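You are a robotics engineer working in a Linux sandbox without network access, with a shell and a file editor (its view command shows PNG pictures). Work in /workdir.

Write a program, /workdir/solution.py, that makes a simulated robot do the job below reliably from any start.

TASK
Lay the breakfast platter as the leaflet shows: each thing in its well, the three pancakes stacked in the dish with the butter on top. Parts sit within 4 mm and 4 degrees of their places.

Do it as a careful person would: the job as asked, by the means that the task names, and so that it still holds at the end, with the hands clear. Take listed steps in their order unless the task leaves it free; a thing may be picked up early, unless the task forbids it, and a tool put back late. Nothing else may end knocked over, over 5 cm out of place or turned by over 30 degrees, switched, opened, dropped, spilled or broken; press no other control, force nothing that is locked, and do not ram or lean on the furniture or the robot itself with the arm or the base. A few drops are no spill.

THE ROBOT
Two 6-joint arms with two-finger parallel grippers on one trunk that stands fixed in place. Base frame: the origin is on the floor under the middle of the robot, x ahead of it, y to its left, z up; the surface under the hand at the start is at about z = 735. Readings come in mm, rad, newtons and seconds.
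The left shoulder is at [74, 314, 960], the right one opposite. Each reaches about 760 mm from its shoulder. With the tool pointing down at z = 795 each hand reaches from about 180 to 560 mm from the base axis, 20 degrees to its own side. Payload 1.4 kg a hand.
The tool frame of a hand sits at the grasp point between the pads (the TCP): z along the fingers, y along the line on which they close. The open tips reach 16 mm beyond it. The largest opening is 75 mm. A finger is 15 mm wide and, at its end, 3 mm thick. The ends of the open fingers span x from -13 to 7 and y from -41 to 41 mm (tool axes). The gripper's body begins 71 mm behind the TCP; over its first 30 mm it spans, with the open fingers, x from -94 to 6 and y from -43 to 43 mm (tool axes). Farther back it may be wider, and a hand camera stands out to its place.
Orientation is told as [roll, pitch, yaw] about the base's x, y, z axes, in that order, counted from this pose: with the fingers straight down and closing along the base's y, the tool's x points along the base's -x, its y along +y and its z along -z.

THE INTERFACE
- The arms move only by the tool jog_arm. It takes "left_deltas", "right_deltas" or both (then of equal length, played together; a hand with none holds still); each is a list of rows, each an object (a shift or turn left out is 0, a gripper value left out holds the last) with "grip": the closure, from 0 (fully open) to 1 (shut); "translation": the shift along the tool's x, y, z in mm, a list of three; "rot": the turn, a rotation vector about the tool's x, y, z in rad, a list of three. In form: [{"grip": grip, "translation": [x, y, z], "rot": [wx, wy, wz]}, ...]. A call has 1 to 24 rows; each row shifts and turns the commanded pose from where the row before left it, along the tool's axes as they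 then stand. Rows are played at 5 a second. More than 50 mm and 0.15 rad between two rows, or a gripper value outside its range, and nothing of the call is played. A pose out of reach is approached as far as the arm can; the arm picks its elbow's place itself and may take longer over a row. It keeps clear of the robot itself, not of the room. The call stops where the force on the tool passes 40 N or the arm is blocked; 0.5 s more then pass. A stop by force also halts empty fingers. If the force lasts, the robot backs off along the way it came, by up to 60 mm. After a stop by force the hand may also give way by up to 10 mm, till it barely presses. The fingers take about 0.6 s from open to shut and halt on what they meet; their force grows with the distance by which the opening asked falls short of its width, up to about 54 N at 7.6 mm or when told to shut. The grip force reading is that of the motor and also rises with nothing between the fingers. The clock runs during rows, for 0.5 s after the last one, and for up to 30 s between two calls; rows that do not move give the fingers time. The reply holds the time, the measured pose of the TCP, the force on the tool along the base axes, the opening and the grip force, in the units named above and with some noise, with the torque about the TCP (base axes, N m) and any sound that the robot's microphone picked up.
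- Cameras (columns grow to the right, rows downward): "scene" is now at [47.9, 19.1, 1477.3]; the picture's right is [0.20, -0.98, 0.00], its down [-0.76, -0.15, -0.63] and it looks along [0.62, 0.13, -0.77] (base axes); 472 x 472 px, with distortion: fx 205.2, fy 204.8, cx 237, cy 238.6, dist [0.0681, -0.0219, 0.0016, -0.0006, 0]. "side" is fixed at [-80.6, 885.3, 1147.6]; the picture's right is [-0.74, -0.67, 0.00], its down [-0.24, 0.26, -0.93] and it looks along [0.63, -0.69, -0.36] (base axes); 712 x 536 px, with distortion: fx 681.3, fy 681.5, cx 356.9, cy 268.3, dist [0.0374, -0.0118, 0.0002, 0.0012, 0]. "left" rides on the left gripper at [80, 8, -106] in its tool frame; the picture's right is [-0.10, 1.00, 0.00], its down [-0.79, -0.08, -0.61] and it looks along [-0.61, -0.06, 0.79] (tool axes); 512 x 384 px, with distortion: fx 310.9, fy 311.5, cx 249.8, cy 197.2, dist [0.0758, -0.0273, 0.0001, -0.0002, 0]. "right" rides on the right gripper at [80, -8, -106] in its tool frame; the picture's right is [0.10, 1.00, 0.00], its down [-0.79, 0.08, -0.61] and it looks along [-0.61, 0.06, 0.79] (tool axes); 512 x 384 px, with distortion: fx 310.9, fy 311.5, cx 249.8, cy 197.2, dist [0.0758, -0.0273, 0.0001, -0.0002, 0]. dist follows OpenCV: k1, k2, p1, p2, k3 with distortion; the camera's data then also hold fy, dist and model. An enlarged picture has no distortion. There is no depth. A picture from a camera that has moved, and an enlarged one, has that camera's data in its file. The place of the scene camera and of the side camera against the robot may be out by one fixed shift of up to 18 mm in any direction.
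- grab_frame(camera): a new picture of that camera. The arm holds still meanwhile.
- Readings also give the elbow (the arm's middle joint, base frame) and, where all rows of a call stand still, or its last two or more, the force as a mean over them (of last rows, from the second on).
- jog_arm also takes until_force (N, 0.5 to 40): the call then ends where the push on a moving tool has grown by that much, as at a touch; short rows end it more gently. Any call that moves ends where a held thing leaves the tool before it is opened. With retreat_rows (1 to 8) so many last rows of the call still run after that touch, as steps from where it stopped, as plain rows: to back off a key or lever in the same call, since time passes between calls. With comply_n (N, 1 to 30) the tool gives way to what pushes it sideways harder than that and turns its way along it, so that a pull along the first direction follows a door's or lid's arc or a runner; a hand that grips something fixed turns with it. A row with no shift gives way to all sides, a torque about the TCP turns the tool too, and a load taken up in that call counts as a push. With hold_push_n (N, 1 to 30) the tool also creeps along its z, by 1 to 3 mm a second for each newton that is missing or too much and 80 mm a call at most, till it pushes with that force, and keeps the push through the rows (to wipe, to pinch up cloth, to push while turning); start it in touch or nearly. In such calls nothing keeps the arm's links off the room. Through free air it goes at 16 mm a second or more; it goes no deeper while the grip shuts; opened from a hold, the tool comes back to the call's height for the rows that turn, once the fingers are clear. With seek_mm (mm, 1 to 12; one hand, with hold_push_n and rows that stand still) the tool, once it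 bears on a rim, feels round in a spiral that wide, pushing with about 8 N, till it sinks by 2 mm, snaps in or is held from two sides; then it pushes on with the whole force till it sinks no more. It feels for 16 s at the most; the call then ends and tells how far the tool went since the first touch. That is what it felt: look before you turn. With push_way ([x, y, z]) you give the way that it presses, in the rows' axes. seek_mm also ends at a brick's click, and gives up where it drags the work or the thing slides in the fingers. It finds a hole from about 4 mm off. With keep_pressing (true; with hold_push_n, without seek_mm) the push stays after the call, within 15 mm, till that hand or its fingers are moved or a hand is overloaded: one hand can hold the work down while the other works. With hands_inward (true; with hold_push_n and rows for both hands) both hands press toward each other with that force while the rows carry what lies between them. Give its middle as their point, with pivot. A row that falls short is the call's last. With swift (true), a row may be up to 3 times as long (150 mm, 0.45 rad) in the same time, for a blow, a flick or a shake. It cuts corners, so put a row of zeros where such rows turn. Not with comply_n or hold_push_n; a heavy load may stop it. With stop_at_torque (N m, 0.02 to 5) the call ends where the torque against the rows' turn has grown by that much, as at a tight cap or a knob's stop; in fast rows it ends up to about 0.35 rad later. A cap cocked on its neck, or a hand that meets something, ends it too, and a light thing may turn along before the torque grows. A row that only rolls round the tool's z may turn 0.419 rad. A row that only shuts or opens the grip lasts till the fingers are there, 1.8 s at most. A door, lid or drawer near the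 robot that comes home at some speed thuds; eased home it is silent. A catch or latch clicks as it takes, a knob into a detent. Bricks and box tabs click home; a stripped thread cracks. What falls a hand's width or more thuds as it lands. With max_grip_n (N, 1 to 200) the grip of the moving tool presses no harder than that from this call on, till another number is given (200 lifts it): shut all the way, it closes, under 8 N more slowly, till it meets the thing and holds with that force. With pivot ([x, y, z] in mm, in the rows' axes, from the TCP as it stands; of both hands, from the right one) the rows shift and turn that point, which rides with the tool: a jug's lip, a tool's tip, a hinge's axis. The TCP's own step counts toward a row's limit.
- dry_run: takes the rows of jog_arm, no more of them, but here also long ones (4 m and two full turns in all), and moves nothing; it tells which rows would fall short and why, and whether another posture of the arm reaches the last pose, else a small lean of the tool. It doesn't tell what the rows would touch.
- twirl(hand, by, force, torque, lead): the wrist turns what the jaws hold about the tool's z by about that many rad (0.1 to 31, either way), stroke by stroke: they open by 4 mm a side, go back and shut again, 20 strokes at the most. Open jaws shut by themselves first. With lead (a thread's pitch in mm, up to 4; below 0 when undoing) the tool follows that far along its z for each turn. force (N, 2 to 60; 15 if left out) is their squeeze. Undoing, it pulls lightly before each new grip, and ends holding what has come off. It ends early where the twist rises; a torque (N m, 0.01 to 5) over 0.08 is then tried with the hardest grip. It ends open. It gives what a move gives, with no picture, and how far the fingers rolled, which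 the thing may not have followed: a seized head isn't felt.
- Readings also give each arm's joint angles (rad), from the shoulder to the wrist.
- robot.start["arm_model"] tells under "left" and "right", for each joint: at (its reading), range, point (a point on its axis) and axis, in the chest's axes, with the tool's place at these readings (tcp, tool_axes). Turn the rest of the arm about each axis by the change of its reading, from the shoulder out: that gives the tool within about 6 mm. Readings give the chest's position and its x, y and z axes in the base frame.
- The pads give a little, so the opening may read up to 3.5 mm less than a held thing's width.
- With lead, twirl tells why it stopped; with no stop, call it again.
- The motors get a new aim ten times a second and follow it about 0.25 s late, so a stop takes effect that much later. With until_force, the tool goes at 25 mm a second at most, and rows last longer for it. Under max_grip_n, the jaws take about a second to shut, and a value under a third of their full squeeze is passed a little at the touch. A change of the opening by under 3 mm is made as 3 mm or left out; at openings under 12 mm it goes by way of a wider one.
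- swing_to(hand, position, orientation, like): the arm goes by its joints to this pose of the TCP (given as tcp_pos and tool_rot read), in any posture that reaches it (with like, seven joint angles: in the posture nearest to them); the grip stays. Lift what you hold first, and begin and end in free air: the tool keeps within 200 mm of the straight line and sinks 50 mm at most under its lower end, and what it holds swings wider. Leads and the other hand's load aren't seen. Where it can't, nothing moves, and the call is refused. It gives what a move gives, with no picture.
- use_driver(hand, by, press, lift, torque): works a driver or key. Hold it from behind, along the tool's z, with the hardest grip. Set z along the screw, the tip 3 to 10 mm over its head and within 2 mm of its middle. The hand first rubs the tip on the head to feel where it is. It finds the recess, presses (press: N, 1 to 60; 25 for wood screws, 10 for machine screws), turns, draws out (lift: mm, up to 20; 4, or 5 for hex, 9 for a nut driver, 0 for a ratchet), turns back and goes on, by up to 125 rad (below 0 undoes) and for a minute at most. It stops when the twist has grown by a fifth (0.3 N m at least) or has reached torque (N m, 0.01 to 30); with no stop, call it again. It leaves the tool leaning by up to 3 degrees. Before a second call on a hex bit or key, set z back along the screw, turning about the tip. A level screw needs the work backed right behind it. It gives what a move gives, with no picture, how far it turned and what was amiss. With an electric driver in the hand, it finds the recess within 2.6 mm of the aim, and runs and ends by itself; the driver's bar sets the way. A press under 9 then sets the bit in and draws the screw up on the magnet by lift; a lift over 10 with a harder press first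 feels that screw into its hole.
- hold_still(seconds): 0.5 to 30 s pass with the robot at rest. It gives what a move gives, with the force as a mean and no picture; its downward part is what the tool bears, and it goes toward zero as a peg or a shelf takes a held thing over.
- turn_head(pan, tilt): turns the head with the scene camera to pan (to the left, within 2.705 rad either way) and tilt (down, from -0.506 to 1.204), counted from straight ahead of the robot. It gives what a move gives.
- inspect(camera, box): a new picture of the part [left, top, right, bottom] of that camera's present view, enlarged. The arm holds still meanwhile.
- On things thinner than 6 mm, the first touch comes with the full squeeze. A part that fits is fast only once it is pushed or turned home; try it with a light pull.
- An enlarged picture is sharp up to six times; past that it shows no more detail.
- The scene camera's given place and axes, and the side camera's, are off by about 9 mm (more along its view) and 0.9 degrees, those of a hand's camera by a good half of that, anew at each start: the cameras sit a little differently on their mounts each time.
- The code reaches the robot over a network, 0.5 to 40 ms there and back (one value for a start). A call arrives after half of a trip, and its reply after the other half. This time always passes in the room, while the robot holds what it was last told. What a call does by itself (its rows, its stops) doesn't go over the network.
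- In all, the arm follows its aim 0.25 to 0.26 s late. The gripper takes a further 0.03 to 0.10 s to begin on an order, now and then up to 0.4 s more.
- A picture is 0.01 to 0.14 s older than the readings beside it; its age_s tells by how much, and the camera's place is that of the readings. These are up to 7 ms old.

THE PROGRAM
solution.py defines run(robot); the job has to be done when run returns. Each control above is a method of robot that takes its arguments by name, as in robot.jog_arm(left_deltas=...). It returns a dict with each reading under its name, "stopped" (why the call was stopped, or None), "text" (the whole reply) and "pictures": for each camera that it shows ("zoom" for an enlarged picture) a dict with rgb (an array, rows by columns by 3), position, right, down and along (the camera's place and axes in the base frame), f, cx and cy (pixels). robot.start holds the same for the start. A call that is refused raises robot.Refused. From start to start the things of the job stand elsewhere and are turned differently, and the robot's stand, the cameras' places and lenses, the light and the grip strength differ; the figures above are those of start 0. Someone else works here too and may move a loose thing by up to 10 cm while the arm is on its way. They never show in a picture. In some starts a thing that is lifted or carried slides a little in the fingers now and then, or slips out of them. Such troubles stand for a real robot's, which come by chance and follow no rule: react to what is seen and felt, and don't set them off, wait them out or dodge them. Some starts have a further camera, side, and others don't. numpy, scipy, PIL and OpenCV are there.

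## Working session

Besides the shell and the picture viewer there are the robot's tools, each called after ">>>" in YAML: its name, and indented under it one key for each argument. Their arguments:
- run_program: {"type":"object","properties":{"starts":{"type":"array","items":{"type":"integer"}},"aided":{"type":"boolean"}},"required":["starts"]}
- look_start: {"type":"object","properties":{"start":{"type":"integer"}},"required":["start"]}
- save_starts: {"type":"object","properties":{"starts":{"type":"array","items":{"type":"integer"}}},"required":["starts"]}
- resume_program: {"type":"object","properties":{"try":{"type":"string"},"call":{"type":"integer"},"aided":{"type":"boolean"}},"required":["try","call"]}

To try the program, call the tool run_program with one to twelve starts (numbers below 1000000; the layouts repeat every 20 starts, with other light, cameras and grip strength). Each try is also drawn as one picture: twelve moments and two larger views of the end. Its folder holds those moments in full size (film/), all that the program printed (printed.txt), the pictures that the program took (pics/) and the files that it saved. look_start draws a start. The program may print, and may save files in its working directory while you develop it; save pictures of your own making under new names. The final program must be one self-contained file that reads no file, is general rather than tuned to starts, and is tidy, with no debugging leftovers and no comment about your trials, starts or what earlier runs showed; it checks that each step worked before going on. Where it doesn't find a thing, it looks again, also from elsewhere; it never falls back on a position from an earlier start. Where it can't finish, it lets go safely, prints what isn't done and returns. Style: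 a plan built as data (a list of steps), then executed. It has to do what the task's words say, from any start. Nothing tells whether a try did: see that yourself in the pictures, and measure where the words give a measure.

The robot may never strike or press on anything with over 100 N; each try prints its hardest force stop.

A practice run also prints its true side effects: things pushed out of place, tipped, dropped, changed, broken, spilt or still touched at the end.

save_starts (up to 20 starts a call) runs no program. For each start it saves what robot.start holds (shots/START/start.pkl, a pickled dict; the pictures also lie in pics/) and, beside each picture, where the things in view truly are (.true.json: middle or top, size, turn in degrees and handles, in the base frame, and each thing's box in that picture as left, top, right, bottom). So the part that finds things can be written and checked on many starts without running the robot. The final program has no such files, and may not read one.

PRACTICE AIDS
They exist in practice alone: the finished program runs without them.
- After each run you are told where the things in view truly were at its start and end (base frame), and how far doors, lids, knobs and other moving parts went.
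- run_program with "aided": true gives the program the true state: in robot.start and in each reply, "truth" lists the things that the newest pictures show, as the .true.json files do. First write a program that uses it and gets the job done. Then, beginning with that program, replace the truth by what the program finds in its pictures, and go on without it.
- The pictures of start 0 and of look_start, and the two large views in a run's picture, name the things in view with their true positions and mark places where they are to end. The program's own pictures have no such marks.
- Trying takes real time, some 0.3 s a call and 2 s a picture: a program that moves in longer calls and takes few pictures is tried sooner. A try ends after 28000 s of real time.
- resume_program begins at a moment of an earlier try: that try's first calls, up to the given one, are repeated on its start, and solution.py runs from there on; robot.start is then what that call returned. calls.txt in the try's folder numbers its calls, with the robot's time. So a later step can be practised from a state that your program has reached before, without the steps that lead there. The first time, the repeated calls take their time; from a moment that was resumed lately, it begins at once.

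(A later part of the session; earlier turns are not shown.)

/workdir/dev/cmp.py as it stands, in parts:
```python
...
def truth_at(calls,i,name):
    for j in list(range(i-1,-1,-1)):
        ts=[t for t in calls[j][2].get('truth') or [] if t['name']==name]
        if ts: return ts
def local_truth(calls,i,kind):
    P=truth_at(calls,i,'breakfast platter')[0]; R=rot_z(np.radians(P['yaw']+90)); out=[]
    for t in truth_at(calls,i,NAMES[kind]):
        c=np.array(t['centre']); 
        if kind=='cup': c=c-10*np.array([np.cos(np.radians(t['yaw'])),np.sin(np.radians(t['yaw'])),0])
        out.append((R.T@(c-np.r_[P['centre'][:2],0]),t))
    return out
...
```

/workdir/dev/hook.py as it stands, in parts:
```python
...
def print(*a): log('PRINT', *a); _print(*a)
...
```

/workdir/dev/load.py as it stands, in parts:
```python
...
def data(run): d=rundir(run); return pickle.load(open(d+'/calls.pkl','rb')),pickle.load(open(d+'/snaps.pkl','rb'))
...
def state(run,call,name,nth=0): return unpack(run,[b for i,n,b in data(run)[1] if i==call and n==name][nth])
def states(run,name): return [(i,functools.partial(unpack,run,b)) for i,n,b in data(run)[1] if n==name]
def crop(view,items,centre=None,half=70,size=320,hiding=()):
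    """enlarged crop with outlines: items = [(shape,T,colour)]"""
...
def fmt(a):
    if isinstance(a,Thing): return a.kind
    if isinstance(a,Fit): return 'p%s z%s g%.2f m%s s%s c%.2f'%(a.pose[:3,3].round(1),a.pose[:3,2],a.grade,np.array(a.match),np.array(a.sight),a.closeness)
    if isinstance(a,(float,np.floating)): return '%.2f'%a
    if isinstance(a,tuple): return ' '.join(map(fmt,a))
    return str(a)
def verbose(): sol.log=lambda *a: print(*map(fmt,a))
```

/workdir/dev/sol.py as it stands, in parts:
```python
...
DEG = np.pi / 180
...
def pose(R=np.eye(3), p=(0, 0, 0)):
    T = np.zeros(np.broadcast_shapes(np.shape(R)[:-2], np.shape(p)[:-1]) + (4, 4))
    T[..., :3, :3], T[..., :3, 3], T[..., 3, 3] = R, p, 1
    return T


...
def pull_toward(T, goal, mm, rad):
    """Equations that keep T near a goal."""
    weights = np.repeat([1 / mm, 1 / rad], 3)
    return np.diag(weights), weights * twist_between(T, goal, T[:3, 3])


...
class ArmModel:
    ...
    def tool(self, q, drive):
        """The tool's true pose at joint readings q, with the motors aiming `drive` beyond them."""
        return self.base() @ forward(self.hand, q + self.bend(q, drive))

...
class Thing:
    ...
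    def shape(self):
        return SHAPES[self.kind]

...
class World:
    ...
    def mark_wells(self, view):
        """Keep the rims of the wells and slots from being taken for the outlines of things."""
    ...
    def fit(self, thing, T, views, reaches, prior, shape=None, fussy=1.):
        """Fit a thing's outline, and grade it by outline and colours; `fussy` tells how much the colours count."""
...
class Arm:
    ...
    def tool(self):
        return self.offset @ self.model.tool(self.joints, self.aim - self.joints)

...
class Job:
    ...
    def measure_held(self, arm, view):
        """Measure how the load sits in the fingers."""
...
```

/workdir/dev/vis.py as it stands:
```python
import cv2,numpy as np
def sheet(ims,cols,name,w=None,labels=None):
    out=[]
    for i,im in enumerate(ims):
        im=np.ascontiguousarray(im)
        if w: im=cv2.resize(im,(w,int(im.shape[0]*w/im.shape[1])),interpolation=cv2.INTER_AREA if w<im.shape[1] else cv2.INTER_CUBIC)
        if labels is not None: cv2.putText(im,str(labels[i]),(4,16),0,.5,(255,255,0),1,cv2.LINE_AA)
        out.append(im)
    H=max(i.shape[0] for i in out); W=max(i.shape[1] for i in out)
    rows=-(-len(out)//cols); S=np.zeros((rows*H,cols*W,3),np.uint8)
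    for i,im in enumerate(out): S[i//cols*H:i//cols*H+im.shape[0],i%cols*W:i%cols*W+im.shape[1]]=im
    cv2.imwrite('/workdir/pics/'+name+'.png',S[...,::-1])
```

```bash
cd /workdir/dev; cat show.py; python show.py 024_7 503 556 | cut -c1-230 | grep -v settle | head -70
```

```text
"""python show.py RUN a b : compact list of calls"""
import sys,pickle,glob,numpy as np,re
np.set_printoptions(precision=1,suppress=True,linewidth=200)
st,calls=pickle.load(open('/workdir/runs/'+sys.argv[1].replace('_','_start')+'/calls.pkl','rb'))
hand='left'
for i in range(int(sys.argv[2]),int(sys.argv[3])+1):
    n,k,r=calls[i-1]
    if n in('grab_frame','inspect'): print(i,n,k); continue
    hand=k.get('hand') or ('left' if 'left_deltas' in k else 'right'); rows=k.get(hand+'_deltas',[])
    o={a:(np.round(b,2).tolist() if not isinstance(b,str) else b) for a,b in k.items() if 'deltas' not in a and a not in('like','position','orientation')}
    if 'refused' in r: print(i,n,'REFUSED',r['refused']); continue
    extra=[l for l in r['text'].split('\n') if not re.match(r'(time|left_|right_|chest|head)',l)]
    print(i,n[:5],hand[0],len(rows),[round(x['grip'],2) for x in rows if 'grip' in x],o or '','t%.1f'%r['time'],np.array(r[hand+'_tcp_pos']),'F',np.array(r[hand+'_contact_force']),'op',r[hand+'_opening'],r[hand+'_finger_force'],' '.join(extra)[:260])
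503 grab_frame {'camera': 'right'}
504 jog_a r 6 [0.0]  t1236.8 [304.3 -73.4 829.8] F [-0.2  0.2  0.2] op 74.5 0.2 right joints allow a turn about the tool's z of: [0.175, -4.014] stops so far: 2
505 jog_a r 5 []  t1238.4 [303.8 -72.3 830.3] F [-0.8 -0.1 -0.3] op 74.5 0.1 right joints allow a turn about the tool's z of: [0.175, -4.014] stops so far: 2
506 jog_a r 8 []  t1240.5 [302.9 -73.3 790.7] F [ 1.6  1.1 -0.8] op 74.5 0.0 right joints allow a turn about the tool's z of: [0.175, -4.014] stops so far: 2
507 jog_a r 2 [1.0] {'max_grip_n': 30} t1242.3 [303.  -73.3 790.7] F [0.9 2.4 0.7] op 57.6 28.5 right joints allow a turn about the tool's z of: [0.175, -4.014] stops so far: 2
508 jog_a r 1 []  t1243.0 [303.  -73.3 790.7] F [ 1.2  1.8 -0.4] op 57.6 28.5 right joints allow a turn about the tool's z of: [0.175, -4.014] stops so far: 2
509 jog_a r 7 []  t1245.4 [303.3 -73.4 814.9] F [ 0.2 -0.1 -0.7] op 58.1 28.1 right joints allow a turn about the tool's z of: [0.175, -4.014] stops so far: 2
510 jog_a r 6 []  t1247.5 [300.  -74.6 819.7] F [-2.2 -0.2 -3. ] op 58.1 28.1 right joints allow a turn about the tool's z of: [0.349, -3.84] stops so far: 2
511 grab_frame {'camera': 'right'}
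512 jog_a r 7 []  t1250.7 [299.2 -70.4 815.8] F [-0.1  0.2  6.1] op 58.1 28.3 right joints allow a turn about the tool's z of: [0.349, -3.84] stops so far: 2
513 grab_frame {'camera': 'right'}
514 jog_a r 10 []  t1254.3 [309.5 -73.1 817.7] F [ 0.   1.3 -0.6] op 58.1 28.9 right joints allow a turn about the tool's z of: [0.524, -3.665] stops so far: 2
515 grab_frame {'camera': 'right'}
516 jog_a r 6 []  t1257.2 [304.6 -64.5 818.2] F [-1.8 -0.6  5. ] op 58.1 28.1 right joints allow a turn about the tool's z of: [0.524, -3.665] stops so far: 2
517 grab_frame {'camera': 'right'}
518 jog_a r 5 []  t1259.8 [310.4 -68.5 817.6] F [-0.2  0.4  2.6] op 58.1 28.6 right joints allow a turn about the tool's z of: [0.524, -3.665] stops so far: 2
519 jog_a r 5 []  t1261.3 [308.8 -67.3 817.2] F [ 1.1 -2.4  5.4] op 58.1 28.4 right joints allow a turn about the tool's z of: [0.524, -3.665] stops so far: 2
520 jog_a r 5 []  t1262.9 [309.  -67.3 817.2] F [-1.8 -1.4  3.9] op 58.1 28.0 right joints allow a turn about the tool's z of: [0.524, -3.665] stops so far: 2
521 jog_a r 5 []  t1264.4 [309.  -67.4 817.1] F [-0.9 -1.7  4.4] op 58.1 28.2 right joints allow a turn about the tool's z of: [0.524, -3.665] stops so far: 2
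522 jog_a r 5 []  t1266.0 [309.  -67.3 817.1] F [ 0.  -1.2  3.8] op 58.1 29.0 right joints allow a turn about the tool's z of: [0.524, -3.665] stops so far: 2
523 jog_a r 5 []  t1267.5 [309.  -67.3 817.1] F [ 0.9 -1.7  4.7] op 58.1 28.3 right joints allow a turn about the tool's z of: [0.524, -3.665] stops so far: 2
524 jog_a r 5 []  t1269.0 [309.  -67.4 817.1] F [ 0.1 -0.9  5.1] op 58.1 28.4 right joints allow a turn about the tool's z of: [0.524, -3.665] stops so far: 2
525 jog_a r 5 []  t1270.6 [309.  -67.4 817.1] F [ 0.5 -1.   3.4] op 58.1 28.2 right joints allow a turn about the tool's z of: [0.524, -3.665] stops so far: 2
526 jog_a r 5 []  t1272.1 [309.  -67.4 817.1] F [0.8 0.  3.9] op 58.1 28.5 right joints allow a turn about the tool's z of: [0.524, -3.665] stops so far: 2
527 jog_a r 5 []  t1273.7 [309.1 -67.3 817.1] F [ 0.2 -1.   4.6] op 58.1 28.2 right joints allow a turn about the tool's z of: [0.524, -3.665] stops so far: 2
528 jog_a r 5 []  t1275.2 [309.  -67.3 817.1] F [ 0.8 -1.3  4.4] op 58.1 28.0 right joints allow a turn about the tool's z of: [0.524, -3.665] stops so far: 2
529 jog_a r 5 []  t1276.8 [309.  -67.3 817.1] F [-0.8 -1.1  4.1] op 58.1 27.9 right joints allow a turn about the tool's z of: [0.524, -3.665] stops so far: 2
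530 jog_a r 5 []  t1278.3 [309.1 -67.3 817.1] F [-0.6 -1.   4.3] op 58.1 28.2 right joints allow a turn about the tool's z of: [0.524, -3.665] stops so far: 2
531 jog_a r 5 []  t1279.8 [309.1 -67.2 817.1] F [-1.6 -1.3  4.7] op 58.1 28.3 right joints allow a turn about the tool's z of: [0.524, -3.665] stops so far: 2
532 jog_a r 5 []  t1281.4 [309.1 -67.2 817.1] F [-0.7 -1.1  3.7] op 58.1 27.9 right joints allow a turn about the tool's z of: [0.524, -3.665] stops so far: 2
533 jog_a r 5 []  t1282.9 [309.1 -67.2 817.1] F [-0.7 -2.2  4.6] op 58.1 28.2 right joints allow a turn about the tool's z of: [0.524, -3.665] stops so far: 2
534 jog_a r 7 []  t1284.9 [309.9 -66.9 817. ] F [-2.2 -4.  11.6] op 58.1 28.3 right joints allow a turn about the tool's z of: [0.524, -3.665] stops so far: 2
535 jog_a r 7 []  t1286.8 [311.  -66.4 817.3] F [ 0.9 -4.  11.4] op 58.0 28.2 right joints allow a turn about the tool's z of: [0.524, -3.665] stops so far: 2
536 jog_a r 5 []  t1288.4 [310.7 -66.4 817.2] F [-3.5  0.3  2.9] op 58.0 28.0 right joints allow a turn about the tool's z of: [0.524, -3.665] stops so far: 2
537 jog_a r 5 []  t1289.9 [310.6 -66.4 817.1] F [-2.7 -0.5  3.9] op 58.0 27.9 right joints allow a turn about the tool's z of: [0.524, -3.665] stops so far: 2
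538 jog_a r 5 []  t1291.5 [310.5 -66.3 817.1] F [-2.7 -0.9  4.3] op 58.0 27.7 right joints allow a turn about the tool's z of: [0.524, -3.665] stops so far: 2
539 jog_a r 5 []  t1293.0 [310.7 -66.2 817.1] F [-2.  -1.   7.3] op 58.0 27.9 right joints allow a turn about the tool's z of: [0.524, -3.665] stops so far: 2
540 jog_a r 5 []  t1294.5 [310.9 -66.1 817.2] F [-2.3 -1.7  7.1] op 58.0 28.2 right joints allow a turn about the tool's z of: [0.524, -3.665] stops so far: 2
541 jog_a r 5 []  t1296.1 [311.6 -65.4 817.3] F [-0.5 -1.1  7.8] op 58.0 28.0 right joints allow a turn about the tool's z of: [0.524, -3.665] stops so far: 2
542 jog_a r 5 []  t1297.6 [311.9 -65.1 817.5] F [ 0.2 -1.2  8.2] op 58.0 27.5 right joints allow a turn about the tool's z of: [0.524, -3.665] stops so far: 2
543 jog_a r 5 []  t1299.2 [312.1 -64.7 817.6] F [-1.7 -2.5  7.5] op 58.0 27.6 right joints allow a turn about the tool's z of: [0.524, -3.665] stops so far: 2
544 jog_a r 5 []  t1300.7 [312.5 -64.5 817.8] F [-0.5 -1.9  7.8] op 58.0 28.0 right joints allow a turn about the tool's z of: [0.524, -3.665] stops so far: 2
545 jog_a r 5 []  t1302.2 [313.1 -64.2 818.1] F [ 0.  -1.5  9.3] op 58.0 27.6 right joints allow a turn about the tool's z of: [0.524, -3.665] stops so far: 2
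546 jog_a r 5 []  t1303.8 [312.9 -63.8 817.9] F [-2.7 -3.1  9.1] op 58.0 27.8 right joints allow a turn about the tool's z of: [0.524, -3.491] stops so far: 2
547 jog_a r 5 []  t1305.3 [313.1 -63.7 817.9] F [-1.1 -2.1 10.7] op 58.0 28.0 right joints allow a turn about the tool's z of: [0.524, -3.491] stops so far: 2
548 jog_a r 5 []  t1306.9 [313.6 -63.7 818. ] F [-0.2 -1.7 10.2] op 58.0 28.1 right joints allow a turn about the tool's z of: [0.698, -3.491] stops so far: 2
549 jog_a r 5 []  t1308.4 [313.5 -63.9 818.1] F [-4.2 -2.   6.9] op 58.0 28.0 right joints allow a turn about the tool's z of: [0.698, -3.491] stops so far: 2
550 jog_a r 5 []  t1310.0 [313.8 -64.2 818.2] F [-3.5 -2.2  7.1] op 58.0 27.6 right joints allow a turn about the tool's z of: [0.698, -3.491] stops so far: 2
551 jog_a r 5 []  t1311.5 [314.2 -63.9 818.2] F [-1.4 -2.6 10. ] op 58.0 28.4 right joints allow a turn about the tool's z of: [0.698, -3.491] stops so far: 2
552 jog_a r 6 []  t1313.3 [315.2 -67.1 820.1] F [-1.4 -0.6  0.5] op 58.0 28.1 right joints allow a turn about the tool's z of: [0.698, -3.491] stops so far: 2
553 jog_a r 9 []  t1315.9 [303.4 -81.  820.1] F [ 2.  -0.1 -1.2] op 58.0 27.9 right joints allow a turn about the tool's z of: [0.349, -3.84] stops so far: 2
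554 grab_frame {'camera': 'right'}
555 jog_a r 7 []  t1318.1 [303.9 -67.8 813.7] F [ 1.2 -0.1  3.5] op 57.8 26.8 right joints allow a turn about the tool's z of: [0.349, -3.84] stops so far: 2
556 jog_a r 5 []  t1319.6 [304.5 -68.2 813.4] F [0.4 0.1 3.5] op 57.8 26.5 right joints allow a turn about the tool's z of: [0.349, -3.84] stops so far: 2
```

```bash
cd /workdir/dev; cat > cu2.py <<'EOF'
from load import *
from cmp import truth_at
run='024_7'; calls=data(run)[0][1]; ims=[];labels=[]
for i,f in states(run,'measure_held'):
    if not 505<i<560: continue
    job,a=f(); arm,view=a; thing=arm.load
    t=truth_at(calls,i,'blue coffee cup')[0]; P=truth_at(calls,i,'breakfast platter')[0]
    print(i,t,'platter',P['centre'] if 'centre' in P else P, 'believed',thing.pose[:3,3],job.world.platter[:3,3], 'tool z',arm.tool[:3,2],'y',arm.tool[:3,1])
    ims.append(crop(view,[(thing.shape,thing.pose,(255,0,0))],half=90,size=380)); labels.append(str(i))
vis.sheet(ims,5,'cu2',labels=labels)
EOF
python cu2.py; grep -n "pick cup\|held cup" /workdir/runs/024_start7/log.txt | cut -c1-220
```

```text
511 {'name': 'blue coffee cup', 'centre': [301.0, -77.0, 782.0], 'size': [79.0, 59.0, 59.0], 'yaw': -79.0, 'tilt': 8, 'foot_top_z': [746.0, 818.0]} platter [365.0, 75.0, 742.0] believed [294.26 -80.51 803.53] [357.89  61.78 750.  ] tool z [-0.01 -0.01 -1.  ] y [ 0.86  0.51 -0.01]
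513 {'name': 'blue coffee cup', 'centre': [300.0, -76.0, 779.0], 'size': [79.0, 59.0, 59.0], 'yaw': -79.0, 'tilt': 3, 'foot_top_z': [748.0, 810.0]} platter [365.0, 75.0, 742.0] believed [291.1  -75.77 799.66] [357.89  61.78 750.  ] tool z [-0.04  0.04 -1.  ] y [ 0.86  0.51 -0.02]
515 {'name': 'blue coffee cup', 'centre': [306.0, -73.0, 777.0], 'size': [79.0, 59.0, 59.0], 'yaw': -79.0, 'tilt': 13, 'foot_top_z': [738.0, 816.0]} platter [365.0, 75.0, 742.0] believed [303.75 -85.13 795.79] [357.89  61.78 750.  ] tool z [-0.19  0.35 -0.92] y [0.86 0.5  0.01]
517 {'name': 'blue coffee cup', 'centre': [304.0, -69.0, 779.0], 'size': [79.0, 59.0, 59.0], 'yaw': -78.0, 'tilt': 2, 'foot_top_z': [748.0, 810.0]} platter [365.0, 75.0, 742.0] believed [296.54 -75.14 796.77] [357.89  61.78 750.  ] tool z [-0.25  0.43 -0.87] y [0.86 0.51 0.01]
554 {'name': 'blue coffee cup', 'centre': [305.0, -91.0, 785.0], 'size': [79.0, 59.0, 59.0], 'yaw': -86.0, 'tilt': 6, 'foot_top_z': [750.0, 819.0]} platter [365.0, 75.0, 742.0] believed [296.95 -93.93 791.34] [357.89  61.78 750.  ] tool z [-0.15  0.3  -0.94] y [ 0.93  0.38 -0.02]
297:[478] pick cup right -1.15 True tilt 0.12 open 75.00 miss [-0.7  0.4  0.7] opening 57.50 28.70
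299:[481] held cup p[295.  -76.9 806.4] z[-0. -0.  1.] g0.93 m0.93 s0.94 [-0.4  0.1 -0.3] [ 0.1 -0.3  0.4]
301:[483] held cup p[296.2 -79.2 785.4] z[-0.  0.  1.] g0.98 m0.98 s0.94 [ 0.1 -0.  -0.2] [0.1 0.1 0.2]
321:[508] pick cup right -0.61 True tilt 0.02 open 75.00 miss [-0.7  0.2 -0.7] opening 57.60 28.50
323:[511] held cup p[293.8 -80.4 803.2] z[-0.    0.03  1.  ] g0.59 m0.59 s0.96 [ 0.5 -0.3  0.4] [ 0.  -1.3  0.1]
325:[513] held cup p[296.8 -85.  799.1] z[-0.18  0.34  0.92] g0.68 m0.68 s0.93 [-6.8  0.2  0.5] [  0.  -24.6  -0.1]
327:[515] held cup p[303.1 -84.6 796. ] z[-0.04  0.04  1.  ] g0.64 m0.64 s0.94 [ 0.9 -0.3  0.3] [-0.1 -0.9  0.3]
329:[517] held cup p[294.9 -72.4 788.6] z[ 0.05 -0.09  0.99] g0.71 m0.71 s0.92 [-1.8 -0.1  8.2] [-0.1  3.3  0. ]
336:[554] held cup p[297.2 -93.9 791.1] z[-0.01  0.07  1.  ] g0.84 m0.84 s0.93 [-0.2  0.2  0.1] [ 0.1  0.3 -0.5]
```

View /workdir/pics/cu2.png

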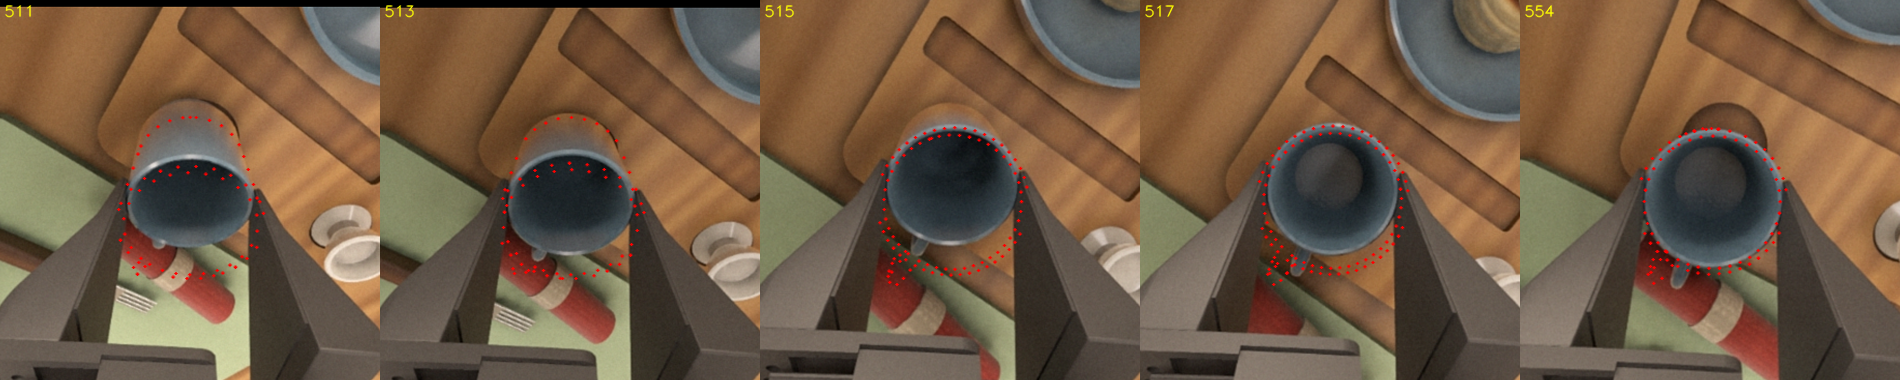

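```bash
cd /workdir/dev; cat cmp.py
```

```text
"""python cmp.py 019 [limit] : measured poses against truth, in the platter's frame"""
from load import *
import re,collections
NAMES={'dish':'blue pancake dish','pancake':'mini pancake','butter':'butter cube','egg cup':'white egg cup','egg':'boiled egg','cup':'blue coffee cup','cruet':'corked syrup cruet','pot':'white jam pot','lid':'jam pot lid','napkin':'rolled red napkin','fork':'dessert fork','spoon':'egg spoon'}
def truth_at(calls,i,name):
    for j in list(range(i-1,-1,-1)):
        ts=[t for t in calls[j][2].get('truth') or [] if t['name']==name]
        if ts: return ts
def local_truth(calls,i,kind):
    P=truth_at(calls,i,'breakfast platter')[0]; R=rot_z(np.radians(P['yaw']+90)); out=[]
    for t in truth_at(calls,i,NAMES[kind]):
        c=np.array(t['centre']); 
        if kind=='cup': c=c-10*np.array([np.cos(np.radians(t['yaw'])),np.sin(np.radians(t['yaw'])),0])
        out.append((R.T@(c-np.r_[P['centre'][:2],0]),t))
    return out
def rows(run):
    (start,calls),snaps=data(run); P=unpack(run,[b for i,n,b in snaps if n=='approach'][0])[0].world.platter
    for l in open(rundir(run)+'/log.txt'):
        m=re.match(r'\[(\d+)\] +(measure|held) (.*?) p\[(.*?)\] z\[(.*?)\] g(\S+) m(\S+)',l)
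        if not m: continue
        i=int(m[1]); p=np.array(m[4].split(),float); z=np.array(m[5].split(),float)
        loc=P[:3,:3].T@(p-np.r_[P[:2,3],0]); c,t=min(local_truth(calls,i,m[3]),key=lambda x:np.linalg.norm(x[0]-loc))
        onp=abs(loc[1])<180
        yield i,m[2]+('+' if onp else ''),m[3],loc-c,np.degrees(np.arctan2(np.hypot(*z[:2]),z[2])),t['tilt'],float(m[6]),m[7].count(',')+1
if __name__=='__main__':
    lim=float(sys.argv[2]) if len(sys.argv)>2 else 3; S=collections.defaultdict(list)
    for d in sorted(glob.glob(f'/workdir/runs/{sys.argv[1].replace("_","_start")}'+('' if '_' in sys.argv[1] else '*'))):
        run=d.split('/')[-1].replace('start','')
        for i,w,k,e,tilt,tt,g,n in rows(run):
            if np.linalg.norm(e)<8: S[k,w].append(e)
            if np.linalg.norm(e)>lim+2*(w[-1]!='+') or (k!='napkin' and abs(tilt-tt)>3.5): print(run,i,w,k,e.round(1),'tilt %.0f/%d g%.2f n%d'%(tilt,tt,g,n))
    for k in sorted({k for k,w in S}): print('%-8s'%k,' | '.join('%s n%d %s sd%s'%(w,len(S[k,w]),np.mean(S[k,w],0).round(1),np.std(S[k,w],0).round(1)) for w in ('held+','measure+') if S[k,w]))
```

```bash
cd /workdir/dev; cat > he1.py <<'EOF'
"""python he1.py RUN... : re-run measure_held, against truth"""
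from load import *
from cmp import local_truth
import time
ims=[];labels=[];n=0;tt=0
for run in sys.argv[1:]:
    calls=data(run)[0][1]
    for i,f in states(run,'measure_held'):
        job,(arm,view)=f(); w=job.world; th=arm.load; P=w.platter; before=th.pose
        t0=time.time()
        try: job.measure_held(arm,view); err=''
        except Trouble as e: err=str(e)
        tt+=time.time()-t0; n+=1
        def e(T):
            loc=P[:3,:3].T@(T[:3,3]-np.r_[P[:2,3],0]); c,t=min(local_truth(calls,i,th.kind),key=lambda x:np.linalg.norm(x[0]-loc))
            tilt=np.degrees(np.arccos(abs(T[2,0 if th.kind=='napkin' else 2])))
            return loc-c,tilt,t['tilt']
        a,b=e(before),e(th.pose)
        bad=lambda x: np.linalg.norm(x[0])>4.5 or (th.kind!='napkin' and abs(min(x[1],180-x[1])-min(x[2],180-x[2]))>4.5)
        if bad(a) or bad(b):
            print(run,i,th.kind,'before',a[0].round(0),'%.0f'%a[1],'after',b[0].round(0),'%.0f'%b[1],'true tilt',a[2],'BAD' if bad(b) else '',err)
            if bad(b): ims.append(crop(view,[(th.shape,th.pose,(255,0,0))],half=max(60,th.shape.radius*1.3),size=300)); labels.append(f'{run} {i}')
print(n,'fits',tt/n,'s each')
if ims: vis.sheet(ims[:24],6,'he1',labels=labels[:24])
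EOF
(python he1.py 024_0 024_2 024_4 024_5 > /tmp/a.txt & python he1.py 024_7 024_9 024_13 024_15 > /tmp/b.txt; wait; cat /tmp/a.txt /tmp/b.txt)
```

```text
024_0 474 spoon before [ 2. -1. -1.] 1 after [ -3.  -1. -30.] 25 true tilt 1 BAD 
024_0 476 spoon before [ 10.   0. -29.] 0 after [5. 0. 1.] 24 true tilt 23 BAD 
024_0 478 spoon before [ 5. -0. -1.] 0 after [  1.  -0. -30.] 24 true tilt 1 BAD 
024_0 480 spoon before [ 13.   0. -28.] 0 after [7. 0. 1.] 24 true tilt 23 BAD 
024_0 482 spoon before [ 7.  0. -2.] 0 after [ -1.   0. -31.] 24 true tilt 1 BAD 
024_0 484 spoon before [ 11.  -1. -28.] 0 after [ 6. -0.  1.] 24 true tilt 23 BAD 
024_0 486 spoon before [ 6.  0. -1.] 0 after [ -3.  -0. -29.] 23 true tilt 0 BAD 
024_0 529 spoon before [ 1. -0.  0.] 1 after [ -4.  -0. -29.] 25 true tilt 1 BAD 
024_0 531 spoon before [  8.  -0. -29.] 1 after [ 4. -1.  0.] 24 true tilt 23  
024_0 556 spoon before [-0.  0.  1.] 1 after [ -6.   0. -28.] 24 true tilt 1 BAD 
024_2 281 pot before [ 1. -1.  1.] 0 after [ 0. -1.  1.] 4 true tilt 6  
024_2 437 cup before [-1. -2. 27.] 1 after [-2.  4. 29.] 31 true tilt 3 BAD 
024_2 463 cup before [-0. -1. 23.] 0 after [ 1.  8. 20.] 29 true tilt 1 BAD 
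024_2 523 napkin before [ 2. -3.  3.] 1 after [ 1. -0.  1.] 1 true tilt 2  
024_4 187 butter before [ 0. -1.  1.] 0 after [1. 0. 1.] 3 true tilt 13 BAD 
024_4 189 butter before [ 1. -0.  2.] 0 after [ 1. -0.  2.] 3 true tilt 10 BAD 
024_4 590 spoon before [-0. -1.  1.] 0 after [ 5. -1.  2.] 1 true tilt 2 BAD 
024_4 621 spoon before [ 3. -1. -3.] 0 after [10. -2. -9.] 8 true tilt 6 BAD 
024_5 81 dish before [-4. -4.  0.] 2 after [ 0. -1. -1.] 1 true tilt 1  
024_5 612 spoon before [ 0. -0.  1.] 1 after [ -7.  -1. -25.] 23 true tilt 1 BAD 
024_5 614 spoon before [  3.  -0. -27.] 0 after [  3.  -0. -27.] 1 true tilt 22 BAD 
024_5 616 spoon before [  2.  -0. -27.] 0 after [-1. -0. -0.] 22 true tilt 22  
024_5 618 spoon before [ 1.  0. -0.] 0 after [-10.   0. -28.] 25 true tilt 0 BAD 
024_5 620 spoon before [  2.   0. -29.] 0 after [-0.  0.  0.] 25 true tilt 25  
024_5 671 spoon before [ 1. -0. -1.] 1 after [ -3.  -0. -29.] 24 true tilt 1 BAD 
024_5 673 spoon before [  8.   0. -27.] 0 after [  8.   0. -27.] 0 true tilt 23 BAD 
024_5 675 spoon before [  8.   0. -27.] 0 after [  8.   0. -29.] 0 true tilt 23 BAD 
024_5 726 fork before [1. 0. 0.] 0 after [ -4.  -1. -23.] 21 true tilt 0 BAD 
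024_5 728 fork before [  3.  -2. -23.] 0 after [  1.  -2. -52.] 22 true tilt 20 BAD 
024_5 730 fork before [ 20.  -0. -47.] 1 after [ 22.  -0. -62.] 11 true tilt 42 BAD 
024_5 732 fork before [ 35.   0. -57.] 0 after [ 26.   0. -89.] 13 true tilt 53 BAD 
156 fits 0.25150758792192507 s each
024_7 255 butter before [-0.  1.  1.] 1 after [-0.  1.  2.] 4 true tilt 9 BAD 
024_7 257 butter before [0. 0. 2.] 1 after [0. 0. 3.] 2 true tilt 6  
024_7 511 cup before [ 1.  1. 22.] 1 after [ 0.  1. 21.] 2 true tilt 8 BAD 
024_7 513 cup before [-2.  4. 21.] 2 after [ 4. -5. 20.] 23 true tilt 3 BAD 
024_7 515 cup before [ 5. -8. 19.] 2 after [ 4. -8. 19.] 3 true tilt 13 BAD 
024_7 517 cup before [ 0. -2. 18.] 3 after [-2.  1. 10.] 6 true tilt 2 BAD 
024_7 554 cup before [-2.  1.  6.] 4 after [-2.  1.  6.] 4 true tilt 6 BAD 
024_9 78 dish before [4. 1. 0.] 2 after [ 3.  1. -0.] 3 true tilt 3  
024_13 346 egg before [-2.  1.  1.] 74 after [-1.  4.  1.] 74 true tilt 119 BAD 
024_13 404 egg before [-0. -0.  0.] 0 after [-0. -0.  0.] 2 true tilt 5  
024_13 618 spoon before [ 0. -1. -1.] 1 after [ -4.  -1. -29.] 23 true tilt 1 BAD 
024_13 620 spoon before [  7.   0. -27.] 0 after [  7.   0. -36.] 4 true tilt 22 BAD 
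024_13 622 spoon before [  9.   0. -36.] 1 after [  6.   1. -50.] 14 true tilt 26 BAD 
024_13 666 spoon before [ 1. -0. -0.] 1 after [ -8.  -0. -25.] 23 true tilt 1 BAD 
024_13 668 spoon before [  3.   0. -26.] 1 after [ -1.   0. -40.] 10 true tilt 22 BAD 
024_13 670 spoon before [  6.  -0. -40.] 0 after [  5.  -2. -49.] 4 true tilt 32 BAD 
024_15 651 pancake before [ 1. -2. -3.] 0 after [ 0. -1. -3.] 4 true tilt 10 BAD 
024_15 653 pancake before [ 1. -0. -3.] 0 after [ 1. -0. -2.] 1 true tilt 6 BAD 
150 fits 0.1956576156616211 s each
```

```bash
cd /workdir/dev; cat > cu3.py <<'EOF'
from load import *
for run,a,b in (('024_2',428,438),('024_2',456,464),('024_2',480,488),('024_7',505,512),('024_7',474,482)):
    calls=data(run)[0][1]; print(run)
    for i in range(a,b):
        n,k,r=calls[i-1]
        t=[t for t in r.get('truth') or [] if 'coffee' in t['name']]
        if n=='jog_arm': print('  ',i,len(k['right_deltas']),np.array(r['right_tcp_pos']),np.array(r['right_tool_rot']),r['right_opening'],r['right_finger_force'],t and (t[0]['centre'],t[0]['yaw'],t[0]['tilt']))
EOF
python cu3.py
```

```text
024_2
   428 5 [ 522.7 -198.4  830.3] [ 0.02 -0.13  0.13] 74.6 0.1 ([511.0, -196.0, 772.0], 175.0, 0)
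   429 8 [ 522.2 -199.7  789.9] [ 0.01 -0.13  0.12] 74.6 0.0 ([511.0, -196.0, 772.0], 175.0, 0)
   430 5 [ 520.9 -198.7  785.6] [ 0.02 -0.12  0.13] 74.6 0.0 ([511.0, -196.0, 772.0], 175.0, 0)
   431 5 [ 521.9 -198.5  788.1] [ 0.02 -0.12  0.12] 74.6 0.1 ([511.0, -196.0, 772.0], 175.0, 0)
   432 2 [ 522.  -198.2  788.3] [ 0.02 -0.12  0.13] 56.7 28.7 ([512.0, -197.0, 773.0], 175.0, 0)
   433 1 [ 522.  -198.2  788.3] [ 0.02 -0.12  0.13] 56.7 28.0 ([512.0, -197.0, 773.0], 175.0, 0)
   434 7 [ 519.6 -199.3  810.1] [ 0.02 -0.12  0.12] 56.7 28.6 ([509.0, -197.0, 794.0], 175.0, 0)
   435 24 [362.7 -72.7 825.2] [ 0.   -0.14  1.71] 57.2 28.0 ([360.0, -84.0, 783.0], -98.0, 2)
   436 4 [355.9 -68.4 823.6] [-0.01 -0.14  1.8 ] 57.2 28.6 ([354.0, -80.0, 781.0], -93.0, 3)
024_2
   456 8 [ 522.9 -198.5  789. ] [ 0.01 -0.11 -0.3 ] 74.1 0.1 ([515.0, -199.0, 772.0], 171.0, 0)
   457 5 [ 523.7 -198.3  788.9] [ 0.01 -0.12 -0.3 ] 74.1 0.2 ([515.0, -199.0, 772.0], 171.0, 0)
   458 2 [ 523.8 -198.4  788.9] [ 0.01 -0.12 -0.3 ] 56.7 28.6 ([515.0, -198.0, 773.0], 171.0, 0)
   459 1 [ 523.8 -198.3  788.9] [ 0.01 -0.12 -0.3 ] 56.7 29.1 ([515.0, -198.0, 773.0], 171.0, 0)
   460 7 [ 522.4 -198.7  812.9] [ 0.   -0.11 -0.3 ] 57.5 27.0 ([515.0, -199.0, 774.0], 171.0, 0)
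   461 24 [357.1 -75.3 824.9] [ 0.01 -0.14  1.37] 57.5 26.9 ([355.0, -88.0, 786.0], -93.0, 0)
   462 4 [351.3 -70.5 823.9] [ 0.01 -0.14  1.46] 57.5 27.1 ([350.0, -83.0, 785.0], -88.0, 1)
024_2
   480 9 [ 526.6 -195.8  791.3] [ 0.   -0.24 -0.63] 74.6 0.1 ([518.0, -197.0, 772.0], 171.0, 0)
   481 5 [ 525.7 -196.6  788.9] [ 0.   -0.24 -0.63] 74.6 0.2 ([518.0, -197.0, 772.0], 171.0, 0)
   482 2 [ 525.7 -196.6  789.1] [ 0.   -0.24 -0.63] 56.9 28.3 ([518.0, -197.0, 773.0], 171.0, 0)
   483 1 [ 525.7 -196.6  789.1] [ 0.   -0.24 -0.63] 56.9 28.5 ([518.0, -197.0, 773.0], 171.0, 0)
   484 7 [ 522.7 -196.9  809.8] [-0.01 -0.23 -0.62] 56.9 28.4 ([515.0, -198.0, 793.0], 171.0, 1)
   485 24 [372.6 -80.  825.9] [ 0.01 -0.25  0.89] 56.9 28.6 ([370.0, -92.0, 809.0], -102.0, 0)
   486 6 [354.2 -70.5 825.5] [ 0.01 -0.26  1.1 ] 56.9 28.4 ([354.0, -83.0, 808.0], -90.0, 0)
024_7
   505 5 [303.8 -72.3 830.3] [-0.07  0.01 -1.17] 74.5 0.1 ([303.0, -77.0, 774.0], -90.0, 0)
   506 8 [302.9 -73.3 790.7] [-0.07  0.01 -1.17] 74.5 0.0 ([303.0, -77.0, 774.0], -90.0, 0)
   507 2 [303.  -73.3 790.7] [-0.07  0.01 -1.17] 57.6 28.5 ([303.0, -77.0, 774.0], -90.0, 0)
   508 1 [303.  -73.3 790.7] [-0.07  0.01 -1.17] 57.6 28.5 ([303.0, -77.0, 774.0], -90.0, 0)
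   509 7 [303.3 -73.4 814.9] [-0.07  0.01 -1.17] 58.1 28.1 ([302.0, -76.0, 778.0], -88.0, 8)
   510 6 [300.  -74.6 819.7] [-0.08  0.02 -1.02] 58.1 28.1 ([301.0, -77.0, 782.0], -79.0, 8)
024_7
   474 5 [ 472.4 -207.2  783.9] [0.07 0.01 1.71] 74.6 0.0 ([472.0, -213.0, 772.0], -85.0, 0)
   475 5 [ 475.7 -206.8  791.4] [0.05 0.01 1.71] 74.6 0.0 ([472.0, -213.0, 772.0], -85.0, 0)
   476 5 [ 473.8 -207.5  786.1] [0.07 0.01 1.71] 74.6 0.1 ([472.0, -213.0, 772.0], -85.0, 0)
   477 2 [ 473.8 -207.7  786.2] [0.07 0.01 1.71] 57.5 28.2 ([472.0, -213.0, 772.0], -85.0, 0)
   478 1 [ 473.8 -207.7  786.2] [0.07 0.01 1.71] 57.5 28.7 ([472.0, -213.0, 772.0], -85.0, 0)
   479 7 [ 472.8 -208.3  808.4] [0.07 0.01 1.71] 57.5 28.8 ([471.0, -213.0, 795.0], -85.0, 0)
   480 13 [306.  -73.1 821.9] [0.06 0.05 1.6 ] 57.5 28.7 ([301.0, -73.0, 807.0], -90.0, 0)
```

```bash
cd /workdir/dev; cat > sp3.py <<'EOF'
from load import *
ims=[];labels=[]
verbose()
for run,i in (('024_0',474),('024_5',612),('024_5',726),('024_13',618),('024_4',621)):
    job,(arm,view)=state(run,i,'measure_held'); th=arm.load; T=th.pose; w=job.world; w.mark_wells(view)
    f=w.fit(th,T,[view],(2,1.5,1),lambda X:pull_toward(X,T,1,DEG),fussy=.15); print(run,i,fmt(f))
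    job.measure_held(arm,view)
    ims.append(crop(view,[(th.shape,T,(0,255,0)),(th.shape,th.pose,(255,0,0))],half=100,size=400)); labels.append(f'{run} {i}')
vis.sheet(ims,5,'sp3',labels=labels)
EOF
python sp3.py
```

```text
024_0 474 p[430.3  38.5 780.4] z[0.02 0.   1.  ] g0.64 m[0.64] s[0.65] c0.51
held spoon p[425.7  38.2 750.8] z[0.42 0.   0.91] g0.93 m[0.93] s[0.68] c0.52 [-2.55 -0.02  5.02] [-0.02 24.11  0.  ]
024_5 612 p[481.3 -62.7 783.8] z[0.01 0.01 1.  ] g0.66 m[0.66] s[0.62] c0.44
held spoon p[473.8 -63.1 757.8] z[0.4  0.01 0.92] g0.81 m[0.81] s[0.67] c0.58 [-0.64  0.11  1.02] [-0.   22.77  0.04]
024_5 726 p[482.5 125.8 764.9] z[-0. -0.  1.] g0.72 m[0.72] s[0.41] c0.46
held fork p[477.4 124.4 741.7] z[0.36 0.01 0.93] g1.00 m[1.] s[0.81] c0.64 [-2.07 -0.41 -0.64] [ 0.17 21.42  0.54]
024_13 618 p[483.2  -0.1 782.3] z[0.01 0.01 1.  ] g0.66 m[0.66] s[0.65] c0.39
held spoon p[479.1  -0.9 754.4] z[0.39 0.01 0.92] g0.74 m[0.74] s[0.64] c0.54 [-2.48  0.13  4.57] [ 0.04 22.62  0.05]
024_4 621 p[345.1 -30.2 765.2] z[-0. -0.  1.] g0.70 m[0.7] s[0.52] c0.45
held spoon p[351.9 -31.3 759. ] z[-0.13  0.    0.99] g0.94 m[0.94] s[0.47] c0.56 [-3.62 -1.03  5.99] [ 0.09 -7.46 -0.52]
```

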